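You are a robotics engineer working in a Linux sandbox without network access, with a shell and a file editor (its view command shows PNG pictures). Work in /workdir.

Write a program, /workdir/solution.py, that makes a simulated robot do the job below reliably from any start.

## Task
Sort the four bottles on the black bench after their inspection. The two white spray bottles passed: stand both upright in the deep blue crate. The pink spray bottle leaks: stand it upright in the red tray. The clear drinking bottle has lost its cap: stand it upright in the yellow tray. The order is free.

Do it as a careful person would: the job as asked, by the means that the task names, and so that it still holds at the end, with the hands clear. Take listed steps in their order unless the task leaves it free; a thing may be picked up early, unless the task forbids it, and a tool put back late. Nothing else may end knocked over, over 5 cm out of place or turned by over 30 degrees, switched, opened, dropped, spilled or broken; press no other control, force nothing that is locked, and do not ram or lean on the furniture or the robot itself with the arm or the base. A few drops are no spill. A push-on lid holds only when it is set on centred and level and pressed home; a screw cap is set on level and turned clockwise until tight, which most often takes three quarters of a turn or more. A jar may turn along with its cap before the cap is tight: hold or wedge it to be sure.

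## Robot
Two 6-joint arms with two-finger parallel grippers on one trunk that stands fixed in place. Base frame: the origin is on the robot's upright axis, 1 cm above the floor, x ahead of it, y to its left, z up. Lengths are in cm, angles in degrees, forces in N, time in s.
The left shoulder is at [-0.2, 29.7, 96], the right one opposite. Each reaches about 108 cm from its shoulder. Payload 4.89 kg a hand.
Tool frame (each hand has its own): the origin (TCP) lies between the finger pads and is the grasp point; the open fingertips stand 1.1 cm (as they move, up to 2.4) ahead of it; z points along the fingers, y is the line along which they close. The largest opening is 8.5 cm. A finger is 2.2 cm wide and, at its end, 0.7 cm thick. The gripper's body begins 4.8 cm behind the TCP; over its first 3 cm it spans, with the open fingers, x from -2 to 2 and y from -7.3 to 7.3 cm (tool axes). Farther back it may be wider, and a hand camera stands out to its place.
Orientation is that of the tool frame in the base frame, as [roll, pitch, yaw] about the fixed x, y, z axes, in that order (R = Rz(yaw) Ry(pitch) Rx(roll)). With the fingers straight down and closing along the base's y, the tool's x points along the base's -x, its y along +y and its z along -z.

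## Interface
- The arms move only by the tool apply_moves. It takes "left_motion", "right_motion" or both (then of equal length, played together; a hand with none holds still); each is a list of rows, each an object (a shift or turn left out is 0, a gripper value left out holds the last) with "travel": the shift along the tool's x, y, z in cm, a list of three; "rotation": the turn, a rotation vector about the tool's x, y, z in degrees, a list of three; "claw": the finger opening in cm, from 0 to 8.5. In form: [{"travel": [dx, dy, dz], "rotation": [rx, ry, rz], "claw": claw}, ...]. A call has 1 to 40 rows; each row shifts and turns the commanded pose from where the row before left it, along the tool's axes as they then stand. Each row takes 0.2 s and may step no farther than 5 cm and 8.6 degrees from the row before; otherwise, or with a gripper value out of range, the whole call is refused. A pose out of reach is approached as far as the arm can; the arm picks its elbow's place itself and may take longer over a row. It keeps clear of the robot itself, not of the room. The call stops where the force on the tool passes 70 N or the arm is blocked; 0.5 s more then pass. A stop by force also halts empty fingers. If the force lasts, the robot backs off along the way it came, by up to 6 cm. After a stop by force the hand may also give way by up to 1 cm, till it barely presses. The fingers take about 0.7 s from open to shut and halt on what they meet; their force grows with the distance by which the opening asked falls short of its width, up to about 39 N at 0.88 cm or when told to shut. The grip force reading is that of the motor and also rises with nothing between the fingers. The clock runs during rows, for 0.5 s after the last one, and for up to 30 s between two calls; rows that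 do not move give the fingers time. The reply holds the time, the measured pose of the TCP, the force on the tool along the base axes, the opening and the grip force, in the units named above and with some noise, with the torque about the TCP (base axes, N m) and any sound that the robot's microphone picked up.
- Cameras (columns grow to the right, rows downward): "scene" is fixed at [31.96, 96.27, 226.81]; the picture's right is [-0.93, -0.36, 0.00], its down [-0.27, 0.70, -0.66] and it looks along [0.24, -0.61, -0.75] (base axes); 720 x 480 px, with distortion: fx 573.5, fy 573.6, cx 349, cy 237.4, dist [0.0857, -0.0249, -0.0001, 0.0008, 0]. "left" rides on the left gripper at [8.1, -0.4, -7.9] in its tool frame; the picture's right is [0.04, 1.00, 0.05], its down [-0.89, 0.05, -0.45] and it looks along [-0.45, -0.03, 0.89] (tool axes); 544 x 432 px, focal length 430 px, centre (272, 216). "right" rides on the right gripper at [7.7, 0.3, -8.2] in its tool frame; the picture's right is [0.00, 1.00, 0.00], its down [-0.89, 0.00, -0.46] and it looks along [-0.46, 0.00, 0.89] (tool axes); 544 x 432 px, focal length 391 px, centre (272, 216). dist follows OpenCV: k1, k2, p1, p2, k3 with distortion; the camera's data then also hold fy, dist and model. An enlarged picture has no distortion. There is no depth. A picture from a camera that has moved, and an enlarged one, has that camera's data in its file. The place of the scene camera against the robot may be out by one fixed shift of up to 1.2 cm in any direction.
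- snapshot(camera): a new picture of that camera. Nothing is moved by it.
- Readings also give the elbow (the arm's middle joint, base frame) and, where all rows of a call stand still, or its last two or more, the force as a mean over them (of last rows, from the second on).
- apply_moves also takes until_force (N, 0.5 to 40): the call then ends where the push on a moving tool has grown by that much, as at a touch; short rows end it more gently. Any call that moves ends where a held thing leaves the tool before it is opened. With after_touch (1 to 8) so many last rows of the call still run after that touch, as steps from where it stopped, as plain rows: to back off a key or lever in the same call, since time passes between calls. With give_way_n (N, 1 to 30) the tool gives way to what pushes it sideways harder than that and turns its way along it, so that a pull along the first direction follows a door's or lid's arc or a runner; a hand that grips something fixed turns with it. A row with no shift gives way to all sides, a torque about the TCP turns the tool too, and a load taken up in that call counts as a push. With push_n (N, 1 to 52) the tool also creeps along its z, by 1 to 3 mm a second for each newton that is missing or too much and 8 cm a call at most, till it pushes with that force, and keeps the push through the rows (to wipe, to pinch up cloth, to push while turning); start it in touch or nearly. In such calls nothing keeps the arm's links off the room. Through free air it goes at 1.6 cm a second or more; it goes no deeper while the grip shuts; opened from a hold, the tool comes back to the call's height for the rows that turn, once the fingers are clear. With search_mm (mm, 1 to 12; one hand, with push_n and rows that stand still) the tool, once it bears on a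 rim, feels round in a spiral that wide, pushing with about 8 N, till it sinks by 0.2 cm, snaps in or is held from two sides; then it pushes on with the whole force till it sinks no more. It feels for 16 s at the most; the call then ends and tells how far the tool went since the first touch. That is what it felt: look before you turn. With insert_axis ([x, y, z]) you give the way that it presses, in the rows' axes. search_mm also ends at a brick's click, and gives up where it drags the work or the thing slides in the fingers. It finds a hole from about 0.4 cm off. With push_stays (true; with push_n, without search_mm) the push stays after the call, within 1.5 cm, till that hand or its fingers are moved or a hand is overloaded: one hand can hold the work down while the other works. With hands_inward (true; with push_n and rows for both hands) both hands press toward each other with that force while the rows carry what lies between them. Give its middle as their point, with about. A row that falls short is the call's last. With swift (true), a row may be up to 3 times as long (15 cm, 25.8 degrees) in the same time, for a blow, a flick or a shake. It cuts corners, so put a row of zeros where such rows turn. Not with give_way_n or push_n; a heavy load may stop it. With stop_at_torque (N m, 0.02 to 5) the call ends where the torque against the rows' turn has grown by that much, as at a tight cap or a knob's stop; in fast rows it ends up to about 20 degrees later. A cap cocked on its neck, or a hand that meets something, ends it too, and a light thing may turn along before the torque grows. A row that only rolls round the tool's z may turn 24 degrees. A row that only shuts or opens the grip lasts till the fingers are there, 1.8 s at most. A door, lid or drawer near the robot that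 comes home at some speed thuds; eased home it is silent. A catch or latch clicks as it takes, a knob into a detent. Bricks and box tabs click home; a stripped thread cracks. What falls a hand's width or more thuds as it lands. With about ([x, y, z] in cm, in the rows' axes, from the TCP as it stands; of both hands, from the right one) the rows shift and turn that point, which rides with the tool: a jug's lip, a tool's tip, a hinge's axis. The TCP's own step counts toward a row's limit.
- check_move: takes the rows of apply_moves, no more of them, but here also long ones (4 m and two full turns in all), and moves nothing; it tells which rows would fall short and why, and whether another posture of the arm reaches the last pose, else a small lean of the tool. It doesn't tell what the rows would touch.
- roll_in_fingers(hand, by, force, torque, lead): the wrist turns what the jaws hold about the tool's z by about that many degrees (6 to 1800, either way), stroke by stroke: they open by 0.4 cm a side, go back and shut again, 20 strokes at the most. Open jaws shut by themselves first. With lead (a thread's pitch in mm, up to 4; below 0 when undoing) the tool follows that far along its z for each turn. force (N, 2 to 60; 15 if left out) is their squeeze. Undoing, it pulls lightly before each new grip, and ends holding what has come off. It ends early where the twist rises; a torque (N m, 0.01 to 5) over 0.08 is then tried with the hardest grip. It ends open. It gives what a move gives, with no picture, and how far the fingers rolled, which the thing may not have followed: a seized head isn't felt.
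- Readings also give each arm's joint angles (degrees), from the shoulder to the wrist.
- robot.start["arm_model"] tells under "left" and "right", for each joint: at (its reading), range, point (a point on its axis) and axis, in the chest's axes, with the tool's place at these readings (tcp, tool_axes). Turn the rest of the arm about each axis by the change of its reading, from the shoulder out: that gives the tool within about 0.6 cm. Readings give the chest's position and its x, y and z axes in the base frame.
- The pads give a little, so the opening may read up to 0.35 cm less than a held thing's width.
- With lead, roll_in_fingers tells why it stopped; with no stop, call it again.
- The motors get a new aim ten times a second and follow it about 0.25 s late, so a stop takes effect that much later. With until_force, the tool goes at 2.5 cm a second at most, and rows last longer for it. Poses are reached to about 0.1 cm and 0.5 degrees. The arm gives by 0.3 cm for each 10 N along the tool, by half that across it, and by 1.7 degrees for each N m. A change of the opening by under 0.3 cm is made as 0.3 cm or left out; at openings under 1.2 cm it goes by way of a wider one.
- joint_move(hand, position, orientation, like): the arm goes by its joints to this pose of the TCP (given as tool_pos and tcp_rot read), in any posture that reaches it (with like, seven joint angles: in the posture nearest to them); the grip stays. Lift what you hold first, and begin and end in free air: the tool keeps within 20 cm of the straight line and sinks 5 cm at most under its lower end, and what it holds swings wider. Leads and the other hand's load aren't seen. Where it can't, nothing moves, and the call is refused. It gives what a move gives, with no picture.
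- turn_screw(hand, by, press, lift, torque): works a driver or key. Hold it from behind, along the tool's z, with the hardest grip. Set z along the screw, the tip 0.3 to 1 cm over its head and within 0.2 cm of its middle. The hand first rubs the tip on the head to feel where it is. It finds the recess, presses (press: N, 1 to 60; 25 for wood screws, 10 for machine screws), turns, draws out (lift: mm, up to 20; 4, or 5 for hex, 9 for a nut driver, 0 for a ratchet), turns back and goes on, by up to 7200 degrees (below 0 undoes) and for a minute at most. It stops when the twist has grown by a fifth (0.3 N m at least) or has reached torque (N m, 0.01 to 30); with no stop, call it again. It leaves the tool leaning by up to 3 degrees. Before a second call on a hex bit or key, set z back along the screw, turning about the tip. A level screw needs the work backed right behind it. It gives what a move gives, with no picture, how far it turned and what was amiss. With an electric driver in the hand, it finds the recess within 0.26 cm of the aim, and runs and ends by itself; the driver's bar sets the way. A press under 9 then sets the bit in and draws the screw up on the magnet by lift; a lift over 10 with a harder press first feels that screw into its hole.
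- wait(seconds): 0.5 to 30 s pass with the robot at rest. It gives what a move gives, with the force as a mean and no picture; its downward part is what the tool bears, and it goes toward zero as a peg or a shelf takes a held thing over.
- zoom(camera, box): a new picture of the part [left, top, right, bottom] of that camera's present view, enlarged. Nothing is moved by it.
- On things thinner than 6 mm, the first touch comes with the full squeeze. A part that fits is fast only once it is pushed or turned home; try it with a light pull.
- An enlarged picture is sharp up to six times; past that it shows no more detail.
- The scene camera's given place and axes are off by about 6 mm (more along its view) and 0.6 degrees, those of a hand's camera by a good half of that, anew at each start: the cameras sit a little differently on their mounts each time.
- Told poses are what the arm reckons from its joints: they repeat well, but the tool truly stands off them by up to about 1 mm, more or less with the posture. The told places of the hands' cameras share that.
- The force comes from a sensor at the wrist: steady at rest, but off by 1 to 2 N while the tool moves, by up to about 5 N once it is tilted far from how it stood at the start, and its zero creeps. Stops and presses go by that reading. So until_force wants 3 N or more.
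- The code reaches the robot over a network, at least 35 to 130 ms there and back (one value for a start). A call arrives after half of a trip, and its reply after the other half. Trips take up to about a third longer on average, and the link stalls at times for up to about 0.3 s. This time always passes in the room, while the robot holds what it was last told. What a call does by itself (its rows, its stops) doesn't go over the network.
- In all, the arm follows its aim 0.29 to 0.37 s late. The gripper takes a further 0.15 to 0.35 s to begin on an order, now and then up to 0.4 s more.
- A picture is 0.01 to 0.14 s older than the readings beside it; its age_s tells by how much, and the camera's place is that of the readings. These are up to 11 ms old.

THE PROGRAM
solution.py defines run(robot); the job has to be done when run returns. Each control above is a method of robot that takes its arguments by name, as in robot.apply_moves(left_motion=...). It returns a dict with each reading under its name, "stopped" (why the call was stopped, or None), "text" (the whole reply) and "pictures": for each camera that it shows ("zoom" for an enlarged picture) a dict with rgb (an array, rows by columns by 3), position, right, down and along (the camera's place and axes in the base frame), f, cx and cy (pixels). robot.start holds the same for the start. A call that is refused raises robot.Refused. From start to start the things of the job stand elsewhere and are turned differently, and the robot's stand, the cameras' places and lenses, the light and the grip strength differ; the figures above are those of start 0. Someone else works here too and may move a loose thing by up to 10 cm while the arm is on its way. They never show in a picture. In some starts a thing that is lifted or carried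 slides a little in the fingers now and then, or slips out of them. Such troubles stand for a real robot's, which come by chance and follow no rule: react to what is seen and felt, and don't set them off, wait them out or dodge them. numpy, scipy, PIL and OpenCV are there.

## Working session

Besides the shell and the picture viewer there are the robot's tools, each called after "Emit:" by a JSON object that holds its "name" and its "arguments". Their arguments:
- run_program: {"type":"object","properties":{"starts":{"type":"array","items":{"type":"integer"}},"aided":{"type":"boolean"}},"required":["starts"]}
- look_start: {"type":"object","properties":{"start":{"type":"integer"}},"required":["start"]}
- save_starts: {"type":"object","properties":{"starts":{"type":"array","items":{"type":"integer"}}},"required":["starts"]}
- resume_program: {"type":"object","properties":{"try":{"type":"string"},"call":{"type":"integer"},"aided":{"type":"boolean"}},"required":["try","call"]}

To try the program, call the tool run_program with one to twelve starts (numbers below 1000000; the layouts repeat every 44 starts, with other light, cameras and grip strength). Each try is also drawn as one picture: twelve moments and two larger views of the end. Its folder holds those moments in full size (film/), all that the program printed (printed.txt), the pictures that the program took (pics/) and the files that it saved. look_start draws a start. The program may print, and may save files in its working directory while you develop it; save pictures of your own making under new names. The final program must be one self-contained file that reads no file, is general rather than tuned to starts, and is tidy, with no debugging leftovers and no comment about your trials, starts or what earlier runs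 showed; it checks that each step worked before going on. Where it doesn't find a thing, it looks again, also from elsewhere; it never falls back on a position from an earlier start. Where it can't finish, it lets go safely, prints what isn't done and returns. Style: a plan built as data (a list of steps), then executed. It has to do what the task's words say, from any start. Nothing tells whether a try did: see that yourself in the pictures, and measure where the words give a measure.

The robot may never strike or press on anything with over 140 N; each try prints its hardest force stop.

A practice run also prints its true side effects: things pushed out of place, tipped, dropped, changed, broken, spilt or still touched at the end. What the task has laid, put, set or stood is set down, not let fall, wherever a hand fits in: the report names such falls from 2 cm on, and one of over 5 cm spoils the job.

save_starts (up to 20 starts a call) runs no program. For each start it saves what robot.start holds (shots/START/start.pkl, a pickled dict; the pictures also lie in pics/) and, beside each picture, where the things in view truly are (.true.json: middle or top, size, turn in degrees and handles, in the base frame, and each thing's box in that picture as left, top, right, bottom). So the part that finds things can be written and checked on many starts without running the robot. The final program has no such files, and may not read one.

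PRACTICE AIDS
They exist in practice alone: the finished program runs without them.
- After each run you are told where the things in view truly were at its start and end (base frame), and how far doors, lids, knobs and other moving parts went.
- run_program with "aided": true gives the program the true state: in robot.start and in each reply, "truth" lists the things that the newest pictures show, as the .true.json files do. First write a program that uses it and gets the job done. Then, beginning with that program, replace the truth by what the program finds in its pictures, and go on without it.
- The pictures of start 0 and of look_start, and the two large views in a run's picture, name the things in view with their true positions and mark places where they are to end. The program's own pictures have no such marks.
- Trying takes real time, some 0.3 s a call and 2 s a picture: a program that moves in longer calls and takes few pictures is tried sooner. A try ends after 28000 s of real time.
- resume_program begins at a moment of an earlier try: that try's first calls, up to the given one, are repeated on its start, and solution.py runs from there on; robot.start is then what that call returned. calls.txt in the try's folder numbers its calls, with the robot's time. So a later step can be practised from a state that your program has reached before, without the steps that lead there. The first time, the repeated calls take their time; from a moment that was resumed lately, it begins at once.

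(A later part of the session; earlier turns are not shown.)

```bash
cd /workdir; cat dev/p4_job.py
```

```text
# ---------------------------------------------------------------- the plan as steps

# Poses for the survey: angle outward and distance from the arm's base, height, tilt and turn.
SWEEPS = {"left": [(43, 32, 52, 88, 0), (45, 54, 47, 74, -15), (10, 52, 44, 86, -75), (12, 54, 47, 74, 0),
                   (15, 32, 52, 88, 0), (-18, 32, 52, 88, 0), (-15, 54, 47, 74, 0), (-35, 52, 44, 86, 75),
                   (-42, 54, 47, 74, 10), (-45, 32, 52, 88, 0)],
          "right": [(35, 32, 52, 88, 0), (15, 54, 47, 74, 0), (5, 52, 44, 86, -75), (2, 32, 52, 88, 0),
                    (-28, 32, 52, 88, 0), (-15, 54, 47, 74, 0), (-35, 52, 44, 86, 75), (-42, 54, 47, 74, 10),
                    (-62, 54, 47, 74, 0), (-58, 32, 52, 88, 0)]}
SURVEY_OFFSETS = (0, -9, 5, -4, 2)    # each further survey looks from other angles
REST = (25, 32, 50, 88)
MAX_ROUNDS = 45
LANDING_SLACK = 4.2   # a bottle that lands higher than this has met a rim
DRAG_DEPTH = 0.55     # with the arm's give, so much past the touch presses with some 25 N
HARMLESS_LEAN = 2.5   # a bottle that is let go with no more lean than this hardly rocks


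def survey_steps(arms, offset):
    steps = [("withdraw", hand) for hand in HANDS]
    for hand in HANDS:
        steps.append(("rest", other_hand(hand)))
        steps += [("view_from", hand, arms[hand].around(outward + offset, *rest)) for outward, *rest in SWEEPS[hand]]
        steps.append(("view_scene",))
    return steps + [("survey",)]


def viewing_steps(viewpoints):
    return [step for hand, pose in sorted(viewpoints, key=lambda viewpoint: viewpoint[0])
            for step in (("rest", other_hand(hand)), ("view_from", hand, pose))]


def search_steps(name, viewpoints):
    return [("withdraw", hand) for hand in HANDS] + viewing_steps(viewpoints) + [("view_scene",), ("search", name)]


def taking_steps(move):
    return [("rest", other_hand(move.hand)), ("approach", move), ("grip", move)]


def if_it_may_swivel(action, move):
    return [(action, move)] if move.bottle != CLEAR and not move.end_lean else []


def leaving_steps(move):
    return [("set_down", move), *if_it_may_swivel("straighten", move), ("release", move), ("confirm", move)]


def sorting_steps(moves):
    return [step for move in moves
            for step in taking_steps(move) + [("lift", move), ("carry", move)] + leaving_steps(move)]


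def righting_steps(move, hoisted):
    steps = [*taking_steps(move), ("swing", move), *if_it_may_swivel("align", move)]
    return steps if hoisted else steps + leaving_steps(move)


def dragging_steps(move):
    return [("rest", other_hand(move.hand)), ("touch", move), ("drag", move)]


def resting_steps():
    return [(action, hand) for action in ("withdraw", "rest") for hand in HANDS]


# ---------------------------------------------------------------- execution

class Job:
    """Builds the plan from what is known and carries out its steps."""

    def __init__(self, robot):
        self.robot, self.readings = robot, robot.start
        self.arms = {hand: Arm(hand, robot.start) for hand in HANDS}
        self.rests = {hand: self.arms[hand].around(*REST) for hand in HANDS}
        self.scene = Scene(np.array(robot.start["chest position"]))
        self.views = []       # pictures gathered for the next survey or search
        self.surveys = 0
        self.searched = set()
        self.failures = []
        self.held = None      # the move whose bottle is in a hand
        self.hitches = 0      # setbacks since it was taken
        self.inspected = False

    def planner(self):
        berths = [block(last.foot, last.yaw, (*(last.size[:2] / 2 + 10), last.size[2]), 2)
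                  for last in self.scene.strayed.values()]
        return Planner(self.arms, self.rests, self.scene.bench, self.scene.things, berths, self.failures)

    def plan(self):
        """The steps that are left to do, as far as they can be told now."""
        things = self.scene.things
        if self.held:
            if self.hitches < 3 and not things[self.held.bottle].fallen:
                move = self.planner().put_away(self.held, self.pose(self.held.hand))
                if move:
                    return [("carry", move)] + leaving_steps(move)
            return [("let_go",)]
        for name, last in self.scene.strayed.items():
            if name not in self.searched:
                return search_steps(name, self.viewpoints(last.foot, 3))
        if self.scene.missing() and self.surveys < len(SURVEY_OFFSETS):
            return survey_steps(self.arms, SURVEY_OFFSETS[self.surveys])
        left = [name for name in GOALS if name in things and not self.scene.is_sorted(name)]
        for name in (name for name in left if things[name].fallen):
            move = self.planner().righting(name)
            if move:
                return righting_steps(move, move.spot[2] >= self.scene.bench.height + HOIST)
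        moves = self.planner().sorting([name for name in left if GOALS[name] in things and not things[name].fallen])
        if moves:
            return sorting_steps(moves)
        for name in (name for name in left if things[name].lean > 80.0):
            move = self.planner().dragging(name)
            if move:
                return dragging_steps(move)
        if self.inspected:
            return []
        viewpoints = [viewpoint for name in CONTAINERS if name in things
                      for viewpoint in self.viewpoints(things[name].foot, 1)]
        return viewing_steps(viewpoints) + resting_steps() + [("view_scene",), ("inspect",)]

    def execute(self, steps):
        """Carries out the steps up to the first that does not work out."""
        self.views = []
        for action, *arguments in steps:
            try:
                getattr(self, action)(*arguments)
            except (Setback, self.robot.Refused) as trouble:
                print(f"Setback in step '{action}': {trouble}")
                self.failures += [move for move in arguments if isinstance(move, Move)]
                self.hitches += 1
                return

    # Moving and looking

    def frame(self, hand):
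        return Rotation.from_euler("xyz", self.readings[f"{hand}_tcp_rot"], degrees=True).as_matrix()

    def pose(self, hand):
        frame = self.frame(hand)
        azimuth = bearing(frame[:, 1]) - 90.0
        tilt = 90.0 - np.degrees(np.arctan2(frame[:, 2] @ heading(azimuth), -frame[2, 2]))
        return self.arms[hand].facing([*self.readings[f"{hand}_tool_pos"], azimuth, tilt])

    def gap(self, hand):
        return self.readings[f"{hand}_finger_gap"]

    def load(self, hand):
        return -self.readings[f"{hand}_wrist_force"][2]

    def send(self, hand, rows, **options):
        self.readings = self.robot.apply_moves(**{f"{hand}_motion": rows}, **options)
        if self.held and self.gap(self.held.hand) < 1.5:
            name = self.held.bottle
            self.lose_held()
            raise Setback(f"the {name} slipped out of the fingers")
        return self.readings["stopped"]

    def open_to(self, hand, gap):
        for _ in range(3):
            if abs(self.gap(hand) - gap) < 0.3:
                return
            self.send(hand, [{"claw": gap}, {}])
        raise Setback("the fingers do not open")

    def drive(self, hand, waypoints, stride, until_force=None):
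        """Moves through the waypoints; true if it ended at a touch that was asked for."""
        rows = motion_rows(self.pose(hand)[:3], self.frame(hand), [self.pose(hand), *waypoints], stride) + [{}]
        for first in range(0, len(rows), 40):
            stopped = self.send(hand, rows[first:first + 40], **({"until_force": until_force} if until_force else {}))
            if stopped and until_force:
                return True
            if stopped:
                raise Setback(stopped)
        if norm((self.pose(hand) - waypoints[-1])[:3]) > 1.5:
            raise Setback("the arm fell short")
        return False

    def space(self, hand):
        """What this hand has to keep clear of as things stand."""
        other_pose = self.pose(other_hand(hand))
        if self.held and self.held.hand == hand:
            return self.planner().carrying_space(hand, self.held.bottle, self.held.grip, other_pose)
        return self.planner().space(hand, hand_spheres(self.gap(hand)), other_pose=other_pose)

    def room_around(self, move, poses):
        """The room that the open hand has at these poses, leaving its own bottle aside."""
        return self.planner().space(move.hand, hand_spheres(move.grip.opening), move.bottle).clearance(poses)

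    def travel(self, hand, goal, needed=True):
        """Goes to a pose by a free way; false if there is none and the pose can be done without."""
        if norm(self.pose(hand) - goal) < 0.5:
            return True
        way = self.space(hand).path(self.pose(hand), goal)
        if way:
            self.drive(hand, way[1:], 2.2 if self.held else 4.5)
        elif needed:
            raise Setback("there is no free way")
        return bool(way)

    def look(self, camera, at_load=False):
        view = View(camera, self.robot.snapshot(camera=camera)["pictures"][camera], self.scene.corrections[camera])
        for hand in HANDS:
            pose = self.pose(hand)
            if hand == camera:
                for side in (-1, 1):
                    view.hide(finger_corners(self.gap(hand), side) @ self.frame(hand).T + pose[:3])
            else:
                view.hide_spheres(self.arms[hand].spheres(pose, hand_spheres(self.gap(hand))), 1.2)
        if self.held and not at_load:
            hand, load = self.held.hand, self.held.grip.load(self.held.bottle)
            view.hide_spheres(self.arms[hand].spheres(self.pose(hand), load)[-len(load):], 0.8)
        return view

    def check_things(self, views, but=None):
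        """Raises a setback if the views show that something was moved."""
        moved = [name for name in self.scene.things
                 if name != but and self.scene.false_alarms[name] < 2 and self.scene.has_moved(name, views)]
        for name in moved:
            self.scene.lose(name)
        if moved:
            raise Setback(f"the {' and the '.join(moved)} did not stay in place")

    def measure(self, name, views):
        """Measures a thing closely. Views that do not show it are a setback, unless a search has overruled them."""
        if not self.scene.refit(name, views) and name not in self.scene.false_alarms:
            self.scene.lose(name)
            raise Setback(f"the {name} is not where it should be")

    def viewpoints(self, foot, count):
        """So many high poses, well apart, from which a hand's camera looks at this place."""
        options = []
        for hand, arm in self.arms.items():
            poses = np.array([arm.around(outward, radius, height, 0) for outward in range(-70, 61, 10)
                              for radius, height in ((30, 52), (42, 50), (54, 47), (64, 42))])
            sight = foot + 12.0 * UP - poses[:, :3] - 8.0 * UP
            poses[:, 3] = bearing(sight)
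            poses[:, 4] = np.degrees(np.arctan2(-sight[:, 2], norm(sight[:, :2]) + 8.0)) + 22.0
            poses = arm.facing(poses)
            free = self.planner().space(hand, hand_spheres(8.5)).clearance(poses) > 2.5
            rays = foot + 8.0 * UP + (poses[:, None, :3] - foot) * np.linspace(0.1, 0.6, 20)[:, None]
            blocked = block_distance(rays, FIXED_BLOCKS + blocks_without(self.scene.things, None)).min(1) < 1.5
            options += [(hand, pose, cost) for pose, cost in zip(poses[free], (norm(sight) + 60.0 * blocked)[free])]
        chosen = []
        while options and len(chosen) < count:
            chosen.append(min(options, key=lambda option: option[2])[:2])
            options = [option for option in options if norm((option[1] - chosen[-1][1])[:3]) > 22.0]
        return chosen

    def grip_pose(self, move):
        """The pose that takes the bottle where it was last measured."""
        bottle = self.scene.things[move.bottle]
        azimuth = min(move.grip.azimuths(bottle), key=lambda option: abs(wrap(option - move.azimuth)))
        return self.arms[move.hand].facing(move.grip.on(bottle, azimuth))

    def note_arrival(self, move):
        """Notes that the held bottle has come to the end of this move."""
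        move = replace(move, grip=self.held.grip, azimuth=self.held.azimuth)
        self.scene.things[move.bottle] = move.outcome(self.scene.things[move.bottle])
        self.held = replace(move, azimuth=move.end_azimuth)

    def lean_in_hand(self, height, guesses):
        """How far the bottle that is held at this height leans toward the hand's azimuth, by the best of the fits."""
        hand, things = self.held.hand, self.scene.things
        pads, bottle = backed(self.pose(hand), -PAD_AHEAD), things[self.held.bottle]
        views = [self.look(camera, at_load=True) for camera in (hand, "scene")]
        fits = []
        for lean in guesses:
            axes = Rotation.from_rotvec(lean * heading(pads[3] + 90.0), degrees=True).as_matrix() @ bottle.axes
            guess = replace(bottle, foot=pads[:3] - height * axes[:, 2], axes=axes)
            fits += adjust([guess], views, things, FINE_FIT, hung_at=height)
        return max(fits, key=lambda fit: sum(grades(fit, views, things))).lean_toward(pads[3])

    def tilted_against(self, lean):
        """The pose of the holding hand, turned about its pads against this lean as far as there is room."""
        pads = backed(self.pose(self.held.hand), -PAD_AHEAD)
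        poses = backed(pads - np.outer(np.linspace(0.0, lean, 13), (0, 0, 0, 0, 1)), PAD_AHEAD)
        room = self.room_around(self.held, shifted(poses, -0.5 * UP))
        return poses[np.argmin(np.r_[room >= min(room[0], LEAST_ROOM), False]) - 1]

    def lose_held(self):
        """Opens the hand, and notes that its bottle has to be looked for somewhere below it."""
        move, self.held = self.held, None
        self.scene.things[move.bottle].foot = np.array([*self.pose(move.hand)[:2], self.scene.bench.height])
        self.scene.lose(move.bottle)
        self.open_to(move.hand, move.grip.opening)

    # The steps

    def withdraw(self, hand):
        """Brings a hand that is down among the things up above them, as steeply as the arm allows."""
        pose = self.pose(hand)
        rise = self.scene.bench.height + 38.0 - pose[2]
        space = replace(self.planner(), berths=[]).space(hand, hand_spheres(self.gap(hand)),
                                                         other_pose=self.pose(other_hand(hand)))
        for back in (0.0, 0.3, 0.6, 1.0):
            goal = shifted(pose, rise * (UP - back * heading(bearing(pose[:3] - self.arms[hand].base))))
            if rise > 1.0 and space.clearance(line(pose, goal)).min() >= min(space.clearance(pose) - 0.3, 0.5):
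                self.drive(hand, [goal], 3.0)
                return

    def rest(self, hand):
        if not self.travel(hand, self.rests[hand], needed=False):
            self.withdraw(hand)
            self.travel(hand, self.rests[hand], needed=False)

    def view_from(self, hand, pose):
        self.open_to(hand, 8.5)
        if self.space(hand).clearance(pose) > 1.0 and self.travel(hand, pose, needed=False):
            self.views.append(self.look(hand))

    def view_scene(self):
        self.views.append(self.look("scene"))

    def survey(self):
        self.surveys += 1
        self.searched.clear()
        self.scene.survey(self.views)

    def search(self, name):
        self.scene.locate_near(name, self.views)
        if name in self.scene.strayed:
            self.searched.add(name)

    def approach(self, move):
        """Goes in front of the bottle and measures it from there, and again from half as far."""
        self.open_to(move.hand, move.grip.opening)
        self.travel(move.hand, backed(self.grip_pose(move), STAND_OFF))
        views = [self.look(move.hand), self.look("scene")]
        self.measure(move.bottle, views)
        self.check_things(views)
        self.drive(move.hand, [backed(self.grip_pose(move), STAND_OFF / 2)], 2.0)
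        views.append(self.look(move.hand))
        self.measure(move.bottle, views)
        self.check_things(views[-1:])

    def grip(self, move):
        hand, pose = move.hand, self.grip_pose(move)
        touched = self.drive(hand, [backed(pose, STAND_OFF / 2 - 0.5), pose], 1.5, until_force=7.0)
        if not touched:
            self.send(hand, [{"claw": 0.0}, {}])
        if touched or abs(self.gap(hand) - move.grip.width) > 0.75:
            self.scene.lose(move.bottle)
            self.open_to(hand, move.grip.opening)
            self.back_off(hand, self.pose(hand), backed(pose, STAND_OFF))
            raise Setback(f"the fingers did not close on the {move.bottle} as they should")
        self.held, self.hitches, self.inspected = replace(move, azimuth=pose[3]), 0, False
        del self.scene.false_alarms[move.bottle]

    def lift(self, move):
        empty = self.load(move.hand)
        rise = self.planner().rise_at(self.scene.things[move.bottle].foot, move.grip)
        self.drive(move.hand, [shifted(self.pose(move.hand), UP * rise)], 1.0)
        if self.load(move.hand) < empty + 1.0:
            raise Setback(f"the hand does not bear the weight of the {move.bottle}")

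    def carry(self, move):
        self.travel(move.hand, self.planner().hover(move.hand, move.grip, move.spot, move.end_azimuth))
        self.check_things([self.look("scene")], move.bottle)

    def swing(self, move):
        way = self.held.swing(self.scene.things[move.bottle])
        if self.drive(move.hand, way, 2.0, until_force=25.0):
            reached = np.argmin(norm((way - self.pose(move.hand))[:, :3]))
            self.drive(move.hand, way[reached::-1], 2.0)
            raise Setback(f"the {move.bottle} is caught on something")
        self.note_arrival(move)

    def align(self, move):
        """Tilts the hand by as much as the bottle has sagged in the fingers while it was brought round."""
        pose = self.tilted_against(self.lean_in_hand(move.grip.height, np.arange(-40.0, 41.0, 8.0)))
        self.drive(move.hand, [pose], 1.5)
        self.held.grip = replace(move.grip, tilt=pose[4])

    def touch(self, move):
        """Sets the fingertips on top of a lying bottle."""
        def above():
            pose = move.grip.pose(top_of(self.scene.things[move.bottle]) + LIFT * UP, move.azimuth)
            return self.arms[move.hand].facing(pose)

        self.open_to(move.hand, move.grip.opening)
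        self.travel(move.hand, above())
        self.measure(move.bottle, [self.look(move.hand), self.look("scene")])
        start = above()
        if not self.drive(move.hand, [start, shifted(start, -(LIFT + 2.0) * UP)], 1.0, until_force=4.0):
            self.scene.lose(move.bottle)
            raise Setback(f"the fingers did not meet the {move.bottle}")

    def drag(self, move):
        """Presses on the bottle and draws it along. How far it came along is then looked for."""
        bottle = self.scene.things[move.bottle]
        start = shifted(self.pose(move.hand), -DRAG_DEPTH * UP)
        end = shifted(start, (move.spot - bottle.foot) * (1, 1, 0))
        bottle.foot, self.inspected = (bottle.foot + move.spot) / 2, False
        self.scene.lose(move.bottle)
        self.failures.append(move)
        self.drive(move.hand, [start, end, shifted(end, LIFT * UP)], 1.0)

    def lower(self, hand, lowest):
        """Lowers the held bottle until something takes its weight; false if nothing does."""
        weight = self.load(hand)
        for _ in range(3):
            touched = self.drive(hand, [lowest], 1.0, until_force=4.0) and "blocked" not in self.readings["stopped"]
            if not touched or self.load(hand) < weight - 1.2:
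                break
        return touched

    def set_down(self, move):
        hand, hover, down = move.hand, self.pose(move.hand), replace(move, grip=self.held.grip).end_pose()
        if not self.lower(hand, shifted(down, -2.0 * UP)) or self.pose(hand)[2] > down[2] + LANDING_SLACK:
            container = container_at(self.scene.things, move.spot)
            if container:
                self.scene.lose(container)
            self.drive(hand, [hover], 1.5)
            raise Setback(f"the {move.bottle} did not land at the height of its place")
        self.note_arrival(move)

    def straighten(self, move):
        """A bottle that slides in the fingers swings its foot toward the wrist: tilts the hand to undo that."""
        for tries_left in (2, 1, 0):
            pose = self.pose(move.hand)
            height = backed(pose, -PAD_AHEAD)[2] - move.spot[2]
            lean = max(self.lean_in_hand(height, [0.0]), 0.0)
            self.scene.things[move.bottle].foot = move.spot - height * np.radians(lean) * heading(pose[3])
            tilted = self.tilted_against(lean)
            if lean < HARMLESS_LEAN or pose[4] - tilted[4] < 1.5 or not tries_left:
                return
            self.drive(move.hand, [shifted(pose, UP), shifted(tilted, UP)], 1.5)
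            if not self.lower(move.hand, shifted(tilted, -2.0 * UP)):
                self.drive(move.hand, [shifted(pose, UP)], 1.5)
                self.lower(move.hand, shifted(pose, -2.0 * UP))
                return

    def back_off(self, hand, start, end):
        """Draws the open hand off a bottle; should a finger catch on it, tries again lower down."""
        for drop in (0.0, 0.6, 1.2):
            self.drive(hand, [shifted(start, -drop * UP)], 1.0, until_force=15.0)
            self.readings = self.robot.wait(seconds=1.0)
            if not self.drive(hand, [shifted(end, -drop * UP)], 2.0, until_force=4.0):
                return
        raise Setback("the hand does not come free")

    def release(self, move):
        self.held = None
        self.open_to(move.hand, move.grip.opening)
        start = shifted(move.end_pose(), self.scene.things[move.bottle].foot - move.spot)
        if self.room_around(move, start) < 0.0:
            start = move.end_pose()
        self.back_off(move.hand, start, backed(move.end_pose(), STAND_OFF))

    def confirm(self, move):
        self.measure(move.bottle, [self.look(move.hand), self.look("scene")])

    def let_go(self):
        """Sets a bottle that cannot be taken anywhere down right where it is."""
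        hand = self.held.hand
        pose = self.pose(hand)
        self.lower(hand, shifted(pose, UP * (self.scene.bench.height - pose[2])))
        self.lose_held()
        self.back_off(hand, self.pose(hand), backed(self.pose(hand), STAND_OFF))

    def inspect(self):
        """Measures everything once more, so that the verdict rests on how things stand now."""
        self.inspected = True
        self.check_things(self.views)
        for name in list(self.scene.things):
            self.measure(name, self.views)


def run(robot):
    job = Job(robot)
    try:
        for _ in range(MAX_ROUNDS):
            steps = job.plan()
            if not steps:
                break
            job.execute(steps)
    except Exception as error:    # whatever went wrong, the hands have to end empty and clear
        print(f"Cannot go on: {error!r}")
    job.execute([("let_go",)] if job.held else [])
    job.execute(resting_steps())
    undone = [name for name in GOALS if not job.scene.is_sorted(name)]
    for name in undone:
        print(f"Not done: the {name} does not stand in the {GOALS[name]}.")
    if not undone:
        print("All four bottles stand where they belong.")
```

```bash
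cd /workdir; sed -n 290,548p dev/p2_vision.py; cat dev/vlib.py dev/hook.py
```

```text
        for part in MODELS[thing.name]:
            marks = thing.to_base(part.marks)
            colours = view.colours_at(marks[~view.screened(marks, blocks)])
            if part.colours in ((TEAL,), (ORANGE,)):
                trim.extend(1.5 * (colours[~np.isin(colours, (UNSEEN, WHITE, GREY, ROSE))] == part.colours[0]))
            else:
                colours[(colours == DARK) & shaded] = GREY
                body.extend(colour_votes(part.colours)[colours[colours != UNSEEN]])
        points, _, found, sureness = find_edges(thing, view, blocks, 1.0)
        tolerance = 0.2 + EDGE_NOISE[thing.name] + norm(points - view.position) / view.focal[0]
        edges.extend(np.sqrt(sureness) * (np.abs(found) < tolerance))
    return 0.5 + 0.5 * np.mean(body), np.mean(trim), np.mean(edges)


def likeness(thing, views, others, if_unseen=0.0):
    return min(grades(thing, views, others, if_unseen))


class Ballot:
    """What colours the views show at each point of a 1 cm grid over a piece of the bench."""

    def __init__(self, views, middle, half):
        self.views = views
        xs, ys = (np.arange(-size, size + 1.0) for size in half)
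        self.ground = (middle + np.stack(np.meshgrid(xs, ys, [0.0], indexing="ij"), -1))[:, :, 0]
        self.layers = {}

    def colours(self, level):
        if level not in self.layers:
            self.layers[level] = np.array([view.colours_at(self.ground + level * UP) for view in self.views])
        return self.layers[level]

    def evidence(self, colours, level):
        if (colours, level) not in self.layers:
            shown = self.colours(level)
            mean = colour_votes(colours)[shown].sum(0) / ((shown != UNSEEN).sum(0) + 1.0)
            self.layers[colours, level] = np.pad(mean.astype(np.float32), 30)
        return self.layers[colours, level]

    def candidates(self, postures, allowed, count):
        """The allowed places, and the postures there, that the colours speak for most."""
        rows, columns = self.ground.shape[:2]
        scores = np.zeros((len(postures), rows, columns), np.float32)
        for score, posture in zip(scores, postures):
            for part in MODELS[posture.name]:
                for x, y, z in np.rint(posture.to_base(part.marks)).astype(int):
                    score += (self.evidence(part.colours, z)[30 + x:30 + x + rows, 30 + y:30 + y + columns]
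                              / np.float32(np.sqrt(len(part.marks))))
        scores[:, ~allowed] = -np.inf
        for _ in range(count):
            index, row, column = np.unravel_index(np.argmax(scores), scores.shape)
            yield replace(postures[index], foot=postures[index].foot + self.ground[row, column])
            alike = np.array([np.sum(posture.axes * postures[index].axes) > 2.0 for posture in postures])
            scores[alike[:, None, None] & (norm(self.ground - self.ground[row, column]) < 5)] = -np.inf


def standing_postures(name):
    yaws = [0.0] if name == CLEAR else np.arange(0.0, 180.0, 7.5) if name in CONTAINERS else np.arange(0.0, 360.0, 15.0)
    return [Thing(name, np.zeros(3), upright(yaw)) for yaw in yaws]


def fallen_postures(name):
    """A bottle that lies on the bench, rests on a rim or leans on a wall, in all directions."""
    postures = []
    for roll in (0.0,) if name == CLEAR else (0.0, 90.0, 180.0, 270.0):
        for lean in (90.0, 70.0, 25.0):
            for toward in np.arange(0.0, 360.0, 12.0):
                axes = Rotation.from_euler("zyz", (roll, lean, toward), degrees=True).as_matrix()
                postures.append(Thing(name, UP * norm(axes[2, :2] * SIZES[name][:2]) / 2, axes))
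    return postures


BENCH_DEPTH = 63.0
CLUTTER_HEIGHT = 18.0


def bench_edges(ballot):
    """The direction from the bench's front to its back, and the place of its front edge along it."""
    def best_band(facings, where):
        bins, options = np.arange(10.0, 150.0, 0.5), []
        for facing in facings:
            sums = np.histogram(ballot.ground[where] @ heading(facing), bins, weights=evidence[where])[0]
            sums = np.convolve(sums, np.ones(int(2 * BENCH_DEPTH)), "valid")
            options.append((sums.max(), facing, bins[np.argmax(sums)]))
        return max(options)[1:]

    shown = ballot.colours(0)
    evidence = np.sign(np.isin(shown, (DARK, RED, YELLOW, BLUE)).sum(0) - 3.0 * (shown == GREEN).sum(0))
    broad = cv2.morphologyEx((evidence > 0).astype(np.uint8), cv2.MORPH_OPEN, np.ones((9, 9)))
    near = cv2.dilate(broad, np.ones((13, 13))) > 0
    facing, front = best_band(np.arange(-70.0, 71.0), near)
    along_front = near & (np.abs(ballot.ground @ heading(facing) - front) < 7.0)
    return best_band(facing + np.linspace(-3.0, 3.0, 25), along_front)


def foreign_map(view, things):
    """For each pixel: 1 on what is neither bench nor room nor one of the things, -1 on bench and room."""
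    brightness = np.log(cv2.GaussianBlur(view.paleness, (0, 0), 1.0) + 0.08)
    rough = (cv2.morphologyEx(brightness, cv2.MORPH_GRADIENT, np.ones((5, 5))) > 0.27).astype(np.uint8)
    rough = cv2.morphologyEx(rough, cv2.MORPH_CLOSE, cv2.getStructuringElement(cv2.MORPH_ELLIPSE, (35, 35)))
    result = np.where((rough > 0) & (view.labels != GREEN), 1.0, -1.0) * (view.labels != UNSEEN)
    for thing in things:
        for part in MODELS[thing.name]:
            view.hide((thing.to_base(part.corners)[:, None] + 0.6 * BALL[::5]).reshape(-1, 3), result)
    return result


@dataclass
class Bench:
    """The bench top: its height, the direction from its front to its back, and its front edge."""
    height: float
    facing: float
    front: float
    bare: np.ndarray      # places with bare top all round
    clutter: list

    def holds(self, points, margin=0.0):
        return np.abs(points @ heading(self.facing) - self.front - BENCH_DEPTH / 2) < BENCH_DEPTH / 2 - margin

    def blocks(self):
        inward = heading(self.facing)
        top = block(inward * (self.front + 50) + UP * (self.height - 25), self.facing, (50, 300, 25))
        curtain = block(inward * (self.front + BENCH_DEPTH + 26) + UP * 150, self.facing, (20, 300, 150))
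        return [top, curtain] + self.clutter


def disc(radius):
    return cv2.getStructuringElement(cv2.MORPH_ELLIPSE, (2 * radius + 1, 2 * radius + 1))


ROUGH_FIT = (3.0, 2.0, 1.2, 0.8, 0.5, 0.4)
FINE_FIT = (1.5, 1.2, 0.8, 0.8, 0.5, 0.3)
REFUTED, CONVINCING, BEYOND_DOUBT = 0.3, 0.5, 0.75      # degrees of likeness


class Scene:
    """What is known about the bench and the things on it, kept up to date from pictures."""

    def __init__(self, chest):
        self.corrections = {camera: np.zeros(6) for camera in (*HANDS, "scene")}
        unexplored = block(chest + (85, 0, 15), 0, (50, 200, 15))
        self.bench = Bench(chest[2] + 2.0, 0.0, 30.0, np.zeros((0, 3)), [unexplored])
        self.things = {}
        self.strayed = {}     # things that are no longer where they were, as last known
        self.false_alarms = Counter()     # how often each thing was missed and then found in its place

    def is_sorted(self, name):
        bottle = self.things.get(name)
        return bool(bottle) and not bottle.fallen and container_at(self.things, bottle.foot, 2.5) == GOALS[name]

    def missing(self):
        return [name for name in SIZES if name not in self.things]

    def lose(self, name):
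        self.strayed[name] = self.things.pop(name)

    def seated(self, thing):
        """The thing at the height at which it rests, if it stands on the bench or in a container."""
        if thing.fallen:
            return thing
        inside = thing.name in GOALS and container_at(self.things, thing.foot)
        height = self.bench.height + (CONTAINER_FLOOR if inside else 0.0)
        return replace(thing, foot=np.array([*thing.foot[:2], height]), axes=upright(thing.yaw))

    def ballot_at(self, thing, views, half):
        return Ballot(views, np.array([*thing.foot[:2], self.bench.height]), (half, half))

    def best_fit(self, postures, ballot, count, height_spread=0.2):
        """The likeness and the thing, for the place and posture on the ballot's ground that fit best."""
        others = {name: thing for name, thing in self.things.items() if name != postures[0].name}
        allowed = self.bench.holds(ballot.ground)
        for thing in others.values():
            if not (postures[0].fallen and thing.name in CONTAINERS):
                allowed &= block_distance(ballot.ground + 3 * UP, thing_blocks(thing)) > 1.5
        fits = [adjust([self.seated(guess)], ballot.views, others, ROUGH_FIT, height_spread)[0]
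                for guess in ballot.candidates(postures, allowed, count)]
        scores = [likeness(fit, ballot.views, others) * (fit.fallen == postures[0].fallen and has_room(fit, others))
                  for fit in fits]
        return max(scores), fits[np.argmax(scores)]

    def locate(self, name, ballot, height_spread=0.2):
        """Searches the ballot's ground for a thing and notes it if it is there."""
        score, fit = self.best_fit(standing_postures(name), ballot, 2 if name in CONTAINERS else 5, height_spread)
        if name in GOALS and score < BEYOND_DOUBT:
            fallen_score, fallen = self.best_fit(fallen_postures(name), ballot, 8, height_spread)
            if fallen_score > score + 0.03:
                score, fit = fallen_score, fallen
        if score > CONVINCING:
            self.things[name] = fit
            self.strayed.pop(name, None)

    def locate_near(self, name, views):
        last = self.strayed[name]
        self.locate(name, self.ballot_at(last, views, 28))
        if name in self.things and norm(self.things[name].foot - last.foot) < 1.0:
            self.false_alarms[name] += 1

    def survey(self, views):
        """Finds bench, things and clutter anew from views all over, and corrects the cameras by them."""
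        def fresh_ballot():
            return Ballot(views, np.array([65.0, 15.0, self.bench.height]), (60, 115))

        self.things, self.strayed = {}, {}
        self.bench.facing, self.bench.front = bench_edges(fresh_ballot())
        for names, height_spread in ((CONTAINERS + (PINK,), 1.0), (SIZES, 0.3)):
            ballot = fresh_ballot()
            for name in names:
                if name not in self.things:
                    self.locate(name, ballot, height_spread)
            before = [self.seated(thing) for thing in self.things.values()]
            after = adjust(before, views, {}, ROUGH_FIT, 2.0, calibrate=True)
            self.bench.height += after[0].foot[2] - before[0].foot[2] if after else 0.0
            self.things = {thing.name: thing for thing in after}
            self.things = {name: thing for name, thing in self.things.items()
                           if likeness(thing, views, self.things) > CONVINCING}
        ballot = fresh_ballot()
        self.bench.facing, self.bench.front = bench_edges(ballot)
        self.map_clutter(ballot)

    def map_clutter(self, ballot):
        """Finds what else stands on the bench, and the places that are bare."""
        foreign = [foreign_map(view, self.things.values()) for view in ballot.views]
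        votes = np.array([[image[view.pixel_index(ballot.ground + level * UP)]
                           for image, view in zip(foreign, ballot.views)] for level in (0, 3, 6, 9)])
        seen_bare = ((votes[0] < 0) & np.isin(ballot.colours(0), (DARK, GREY))).any(0)
        standing = ((votes > 0).sum(1) > 3 * (votes < 0).sum(1))[1:].all(0) & self.bench.holds(ballot.ground)
        for thing in self.things.values():
            distance = block_distance(ballot.ground, [block(thing.foot, thing.yaw, thing.size / 2)])
            standing &= distance > 3.0
            seen_bare |= (distance < 2.0) & (thing.name in GOALS)
        standing = cv2.morphologyEx(standing.astype(np.uint8), cv2.MORPH_OPEN, disc(1))
        bare = cv2.morphologyEx(seen_bare.astype(np.uint8), cv2.MORPH_CLOSE, disc(1)) * (1 - standing)
        bare = cv2.erode(bare * self.bench.holds(ballot.ground), disc(7)) > 0
        self.bench.bare = ballot.ground[::5, ::5][bare[::5, ::5]]
        self.bench.clutter = []
        while standing.any():
            density = cv2.filter2D(standing.astype(np.float32), -1, disc(3)) * standing
            middle = ballot.ground[np.unravel_index(np.argmax(density), density.shape)]
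            self.bench.clutter.append(block(middle, 0, (3.8, 3.8, CLUTTER_HEIGHT), 3.8))
            standing[norm(ballot.ground - middle) < 5] = 0

    def refit(self, name, views):
        """Measures a thing anew near where it is thought to be; false if the views do not show it there."""
        fit = adjust([self.seated(self.things[name])], views, self.things, FINE_FIT, 0.2)[0]
        if likeness(fit, views, self.things, REFUTED) < CONVINCING:
            return False
        self.things[name] = fit
        return True

    def has_moved(self, name, views):
        """Whether the views show the thing's place empty, or show it better at another place nearby."""
        thing = self.things[name]
        score = likeness(thing, views, self.things, 1.0)
        if thing.fallen or not REFUTED < score < BEYOND_DOUBT:
            return score <= REFUTED
        rival_score, rival = self.best_fit([replace(thing, foot=np.zeros(3))], self.ballot_at(thing, views, 13), 2)
        return rival_score > max(score + 0.08, CONVINCING) and norm(rival.foot - thing.foot) > 1.8


import sys,time; sys.path.insert(0,'/workdir/dev')
from util import *
_src=''.join(open('/workdir/dev/%s.py'%_f).read() for _f in ('p0_head','p1_motion','p2_vision','p3_plan','p4_job','truth'))
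_src=_src.replace("    return 0.5 + 0.5 * np.mean(body)","    likeness.last=[(round(float(np.mean(k)),2),len(k)) for k in (body,trim,edges)]\n    return 0.5 + 0.5 * np.mean(body)")
exec(_src)
np.set_printoptions(precision=2,suppress=True,linewidth=200)
SHORT={PINK:'pink',WHITE_ORANGE:'w-or',WHITE_TEAL:'w-tl',CLEAR:'clear',CRATE:'crate',RED_TRAY:'red',YELLOW_TRAY:'yel'}
class Fake:
    Refused=KeyboardInterrupt
    def __init__(s,L): s.start=L['start']
    def snapshot(s,camera): return {'pictures':{camera:s.e['pic']}}
def jobat(L,e):
    j=Job(Fake(L)); j.robot.e=e; j.readings=e['r']; j.scene.corrections={k:v.copy() for k,v in e['corr'].items()}
    j.scene.bench=Bench(**e['bench']); j.scene.things={n:Thing(**t) for n,t in e['belief'].items()}
    if e['held']:
        g=e['held'][2]; j.held=Move(e['held'][0],e['held'][1],Grip(**g) if 'sag' in g else min(grips_for(e['held'][0]),key=lambda k:abs(k.height-g['height'])+abs(k.tilt-g['tilt'])+abs(k.turn-g['turn'])),0,None,0,0)
    return j
def mkview(L,e,corr=None):
    j=jobat(L,e)
    if corr: j.scene.corrections=corr
    v=j.look(e['cam']); v.rgb=e['pic']['rgb']
    if 'dist' in e['pic']: v.rgb=cv2.undistort(v.rgb,np.vstack([np.column_stack([np.diag(v.focal), v.centre]), UP]),e['pic']['dist'])
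    return v
PAL=np.array([(60,0,60),(30,30,30),(128,128,128),(255,255,255),(0,140,0),(255,150,200),(255,0,0),(255,128,0),(255,255,0),(0,200,200),(0,0,255),(150,100,50)],np.uint8)[:,::-1]
def draw(v,things,reach=1.0,s=1,lab=False,only=None,text=''):
    im=cv2.resize(np.ascontiguousarray(PAL[v.labels] if lab else v.rgb[:,:,::-1]),None,fx=s,fy=s,interpolation=cv2.INTER_NEAREST if lab else cv2.INTER_CUBIC)
    for n,t in things.items():
        if not in_sight(t,v) or only not in(None,n): continue
        P,N,d,w=find_edges(t,v,blocks_without(things,n),reach)[:4]
        for p,q,ww in zip(v.project(P),v.project(P+N*d[:,None]),w):
            cv2.circle(im,tuple(((p+.5)*s).astype(int).tolist()),1,(255,0,255) if ww>0.3 else (0,0,255),-1)
            if ww>0.3: cv2.line(im,tuple(((p+.5)*s).astype(int).tolist()),tuple(((q+.5)*s).astype(int).tolist()),(255,255,0),1)
    cv2.putText(im,text,(5,18),0,.55,(255,255,0),2)
    return im


# ---- practice-only recorder
import pickle as _pk, time as _time
_run = run
def _note(*a):
    with open('detail.txt', 'a') as f: print(*a, file=f)
_S = {PINK:'pink',WHITE_ORANGE:'w-or',WHITE_TEAL:'w-tl',CLEAR:'clear',CRATE:'crate',RED_TRAY:'red',YELLOW_TRAY:'yel'}
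def run(robot):
    import copy
    log = []; cur = [None]; lines = []
    snap = robot.snapshot
    class R:
        Refused = robot.Refused
        start = {**_pk.load(open('/workdir/runs/025_start97/log.pkl', 'rb'))['start'], **robot.start} if 'arm_model' not in robot.start else robot.start
        def __getattr__(s, k): return getattr(robot, k)
        def snapshot(s, camera):
            r = snap(camera=camera); j = cur[0]
            p = dict(r['pictures'][camera]); p['rgb'] = cv2.imencode('.png', p['rgb'])[1]
            log.append(dict(cam=camera, tag=cur[1], pic=p, truth=r.get('truth'), held=j.held and (j.held.bottle, j.held.hand, vars(j.held.grip)),
                 r={k: v for k, v in j.readings.items() if k not in ('pictures', 'truth', 'arm_model')},
                 corr=copy.deepcopy(j.scene.corrections), bench=copy.deepcopy(vars(j.scene.bench)), belief={n: copy.deepcopy(vars(t)) for n, t in j.scene.things.items()}))
            return r
    def wrapped(name):
        f = getattr(Job, name)
        def g(j, *a):
            cur[:] = [j, name]; t = _time.process_time()
            try:
                out = f(j, *a)
                if name == 'plan' and globals().get('SURVEY_ONLY') and j.surveys and not j.scene.missing(): j.look('scene'); return []
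                return out
            except Setback as why:
                if "short" in str(why) or "stopped" in str(why): _note('TEXT', j.readings['text'][:700].replace(chr(10), ' '))
                raise
            finally:
                m = a[0] if a and isinstance(a[0], Move) else None
                dt = _time.process_time() - t
                if m:
                    p = j.pose(m.hand); x = ''
                    tr = [t for t in j.readings.get('truth') or [] if t['name'] in ('spray bottle', 'water bottle')]
                    if tr and name != 'confirm':
                        b = min(tr, key=lambda t: norm(np.array(t['centre'][:2]) - p[:2])); c = np.array([*b['centre'][:2], b['foot_top_z'][0] + m.grip.height])
                        if b['name'] == 'spray bottle': c += 0.28 * heading(b['yaw'])
                        x = 'off %s tilt %s h %.1f' % (((c - backed(p, -PAD_AHEAD)[:3]) @ upright(p[3])).round(1), b['tilt'], b['foot_top_z'][0] - j.scene.bench.height)
                    if name in ('approach', 'touch'): _note(_S[m.bottle], m.hand, 'h%.1f turn%d tilt%d' % (m.grip.height, m.grip.turn, m.grip.tilt), 'az %d>%d' % (wrap(m.azimuth), m.end_azimuth), m.spot.round(), 'cost %.1f' % m.cost, 'lean', m.end_lean)
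                    _note('  ', name, j.readings['clock'], 'pic', len(log), 'gap', j.gap(m.hand), 'F', j.readings[m.hand + '_wrist_force'], 'h %.1f' % (backed(p, -PAD_AHEAD)[2] - j.scene.bench.height - m.grip.height), x + (' t%.0f' % p[4] if name in ('align', 'straighten') else ''))
                elif name in ('plan', 'survey', 'search'): _note(name, a, j.readings['clock'], 'cpu %.1f' % dt, 'missing', [_S[n] for n in j.scene.missing()], [(_S[n], t.foot.round(1), round(t.lean), round(bearing(t.axes[:, 2]))) for n, t in j.scene.things.items() if t.fallen or n in a])
        setattr(Job, name, g)
    for n in 'plan survey search view_from view_scene approach grip lift carry set_down straighten release confirm inspect swing align touch drag let_go'.split():
        if hasattr(Job, n): wrapped(n)
    try: _run(R())
    finally: _pk.dump(dict(log=log, start=dict(robot.start)), open('log.pkl', 'wb'))
```

```bash
cd /workdir; cat /tmp/dirs 2>/dev/null | tr '\n' ' '; echo; ls runs/*/log.pkl | wc -l; nproc; sed -n 1,135p dev/p2_vision.py
```

```text
runs/030_start132 runs/030_start133 runs/022_start90 runs/025_start91 runs/022_start92 runs/022_start93 runs/022_start94 runs/030_start183 runs/022_start96 runs/025_start97 runs/025_start98 runs/025_start99 runs/019_start56 runs/030_start189 runs/019_start58 runs/019_start59 runs/019_start60 runs/025_start105 runs/029_start106 runs/029_start107 runs/029_start108 runs/029_start109 runs/029_start110 runs/029_start111 runs/029_start112 runs/029_start113 runs/029_start114 runs/029_start115 runs/029_start116 runs/030_start117 runs/030_start118 runs/030_start119 runs/030_start120 runs/030_start121 
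150
2
# ---------------------------------------------------------------- pictures and shape models

UNSEEN, DARK, GREY, WHITE, GREEN, ROSE, RED, ORANGE, YELLOW, TEAL, BLUE, OTHER = COLOURS = range(12)

BLUR_BIAS = 0.5       # blur makes bright and coloured things look larger by so many pixels
HAND_SHADE = 25.0     # this near to a hand's camera, a white bottle may look dark
EDGE_NOISE = {name: 0.3 if name == CRATE else 0.15 if name == CLEAR else 0.08 for name in SIZES}

# How far the place (cm) and the turn (radians) of a thing may be out.
STANDING_PLAY = [3.0, 3.0, 1e-4, 1e-5, 1e-5, 0.5]
FALLEN_PLAY = [3.0, 3.0, 1.0, 0.15, 0.15, 0.5]
HANGING_PLAY = [0.15, 0.15, 1.0, 0.1, 0.1, 0.1]

# Colour, range of hue, least saturation; later rows win.
HUES = [(OTHER, -90, 270, 0.25), (GREEN, 53.5, 170, 0.25), (ROSE, -50, 2, 0.15), (RED, -20, 13, 0.52),
        (RED, 2, 13, 0.35), (ORANGE, 13, 33, 0.35), (YELLOW, 33, 53.5, 0.45), (YELLOW, 33, 62, 0.78),
        (TEAL, 170, 200, 0.3), (BLUE, 208, 245, 0.3)]


def white_balanced(rgb):
    """The picture as floats, with the cast removed that its dark greys show."""
    image = cv2.GaussianBlur(rgb.astype(np.float32), (0, 0), 0.7) / 255 + 0.008
    pixels = image[::4, ::4].reshape(-1, 3)
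    tints = np.log(pixels[(pixels.min(1) > 0.1) & (pixels.max(1) < 0.6)])
    tints -= tints.mean(1, keepdims=True)
    cast = np.zeros(3, np.float32)
    for radius in (0.25, 0.15, 0.1, 0.1):
        near = tints[norm(tints - cast) < radius]
        if len(near) > 50:
            cast = np.median(near, 0)
    unclipped = np.clip((1.0 - image.min(2, keepdims=True)) / 0.15, 0, 1)
    return image * np.exp(-cast * unclipped)


def colour_labels(image):
    hue, saturation, value = cv2.split(cv2.cvtColor(image, cv2.COLOR_RGB2HSV))
    hue = (hue + 90) % 360 - 90
    labels = (DARK + np.digitize(value, (0.4, 0.54))).astype(np.uint8)
    for colour, low, high, least in HUES:
        labels[(hue >= low) & (hue < high) & (saturation > least) & (saturation * value > 0.06)] = colour
    labels[(labels == ROSE) & (value < 0.35)] = DARK
    labels[(labels == GREEN) & (value > 0.92) & (hue < 65)] = YELLOW
    return labels


class View:
    """One picture: its colours, without the robot's own parts, and where it was taken from."""

    def __init__(self, camera, picture, correction):
        self.camera, self.correction = camera, correction
        self.told_position = np.array(picture["position"], float)
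        self.told_axes = np.column_stack([picture[axis] for axis in ("right", "down", "along")])
        self.focal = np.array([picture["f"], picture.get("fy", picture["f"])])
        self.centre = np.array([picture["cx"], picture["cy"]]) - 0.5
        rgb = np.ascontiguousarray(picture["rgb"], np.uint8)
        if picture.get("dist") is not None:
            lens = np.vstack([np.column_stack([np.diag(self.focal), self.centre]), UP])
            rgb = cv2.undistort(rgb, lens, np.array(picture["dist"], float))
        image = white_balanced(rgb)
        self.paleness = image.min(2)
        self.labels = colour_labels(image)
        blank = (rgb.max(2) == 0).astype(np.uint8)
        self.labels[cv2.morphologyEx(blank, cv2.MORPH_OPEN, np.ones((3, 3))) > 0] = UNSEEN
        self.labels[[0, -1]] = self.labels[:, [0, -1]] = UNSEEN
        self.align()

    def align(self):
        """Applies the camera's correction: a shift and a turn in its own axes."""
        self.position = self.told_position + self.told_axes @ self.correction[:3]
        self.axes = self.told_axes @ Rotation.from_rotvec(self.correction[3:]).as_matrix()

    def project(self, points):
        local = (points - self.position) @ self.axes
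        return local[..., :2] / np.maximum(local[..., 2:], 0.01) * self.focal + self.centre

    def pixel_index(self, points):
        pixels = np.clip(self.project(points) + 0.5, 0, np.array(self.labels.shape[::-1]) - 1).astype(int)
        return pixels[..., 1], pixels[..., 0]

    def colours_at(self, points):
        return self.labels[self.pixel_index(points)]

    def hide(self, points, image=None):
        """Blanks out the convex body with these corners."""
        points = points[(points - self.position) @ self.axes[:, 2] > 1.0]
        if len(points) > 2:
            hull = cv2.convexHull(self.project(points).astype(np.int32))
            cv2.fillConvexPoly(self.labels if image is None else image, hull, UNSEEN)

    def hide_spheres(self, spheres, margin):
        for sphere in spheres:
            self.hide(sphere[:3] + (sphere[3] + margin) * BALL)

    def screened(self, points, blocks):
        """Which of the points have one of the boxes between them and the camera."""
        if not len(blocks):
            return np.zeros(len(points), bool)
        blocks = np.asarray(blocks)
        along = np.column_stack([blocks[:, 3:5], np.zeros(len(blocks))])
        axes = np.stack([along, np.cross(UP, along), np.broadcast_to(UP, along.shape)], 1)
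        eye = np.einsum("bij,bj->bi", axes, self.position - blocks[:, :3])
        rays = np.einsum("bij,pj->pbi", axes, points - self.position) + 1e-9
        half = (blocks[:, 5:8] + 0.9 * blocks[:, 8:]) * np.sign(rays)
        enter, leave = ((-half - eye) / rays).max(2), ((half - eye) / rays).min(2)
        return ((enter < leave) & (enter > 0) & (enter < 1)).any(1)


@dataclass
class Part:
    """A convex piece of a thing: its corners, points well inside it, and the colours it may show."""
    corners: np.ndarray
    marks: np.ndarray
    colours: tuple


def loft(colours, rings, squareness=2.0, spokes=4):
    """A part given by level rings (height, half length, half width)."""
    angles = np.radians(np.arange(0, 360, 15))
    ring = np.column_stack([np.cos(angles), np.sin(angles)])
    ring = np.sign(ring.round(6)) * np.abs(ring) ** (2.0 / squareness)
    rings = np.array(rings, float)
    corners = [(*(point * half), z) for z, *half in rings for point in ring]
    inner = np.clip(rings[:, 0], min(rings[0, 0] + 1, rings[:, 0].mean()), max(rings[-1, 0] - 1, rings[:, 0].mean()))
    marks = [(*(point * np.maximum(half - 1.1, 0)), z) for z, half in zip(inner, rings[:, 1:])
             for point in ring[::len(ring) // spokes]]
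    return Part(np.array(corners), np.array(marks), colours)


def slab(colours, side_view, half_width, marks):
    """A flat part given by its outline as seen from the side."""
    corners = [(x, y, z) for x, z in side_view for y in (-half_width, half_width)]
    return Part(np.array(corners), np.array([(x, 0.0, z) for x, z in marks]), colours)


def spray_parts(body, trim):
```

```bash
cd /workdir; python3 dev/t_pick.py
```

```text
19.1 16.0 -61 laden -3.6(#-6) up -0.2(#19) back -1.0(#-22 slack) half -1.0(#-6 slack) at -3.6(#-6)
19.1 23.0 -61 laden -0.8(#-6) up -0.2(#19) back -1.0(#-22 slack) half 2.3(#-22) at -0.8(#-6)
19.1 30.0 -61 laden -0.2(#19) up -0.2(#19) back 3.0(#-22) half 4.1(#-22) at 2.2(#-22)
19.1 37.0 -61 laden -0.2(#19) up -0.2(#19) back 5.2(#-22) half 4.7(#-22) at 2.9(#-22)
19.5 45.0 -61 laden -0.2(#19) up -0.2(#19) back 7.6(#-22) half 5.4(#-22) at 3.5(#-22)
25.0 28.0 29 laden -0.2(#19) up -0.2(#19) back 3.6(#-22) half 4.0(#-22) at 1.9(#6)
25.0 42.0 29 laden -0.2(#19) up -0.2(#19) back 8.5(#-22) half 8.2(#-22) at 4.7(#-22)
25.0 58.0 29 laden -0.2(#19) up -0.2(#19) back 9.9(#-22) half 9.9(#-22) at 8.0(#-22)
25.0 78.0 29 laden -0.2(#19) up -0.2(#19) back 9.9(#-22) half 9.9(#-22) at 8.6(#-22)
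```

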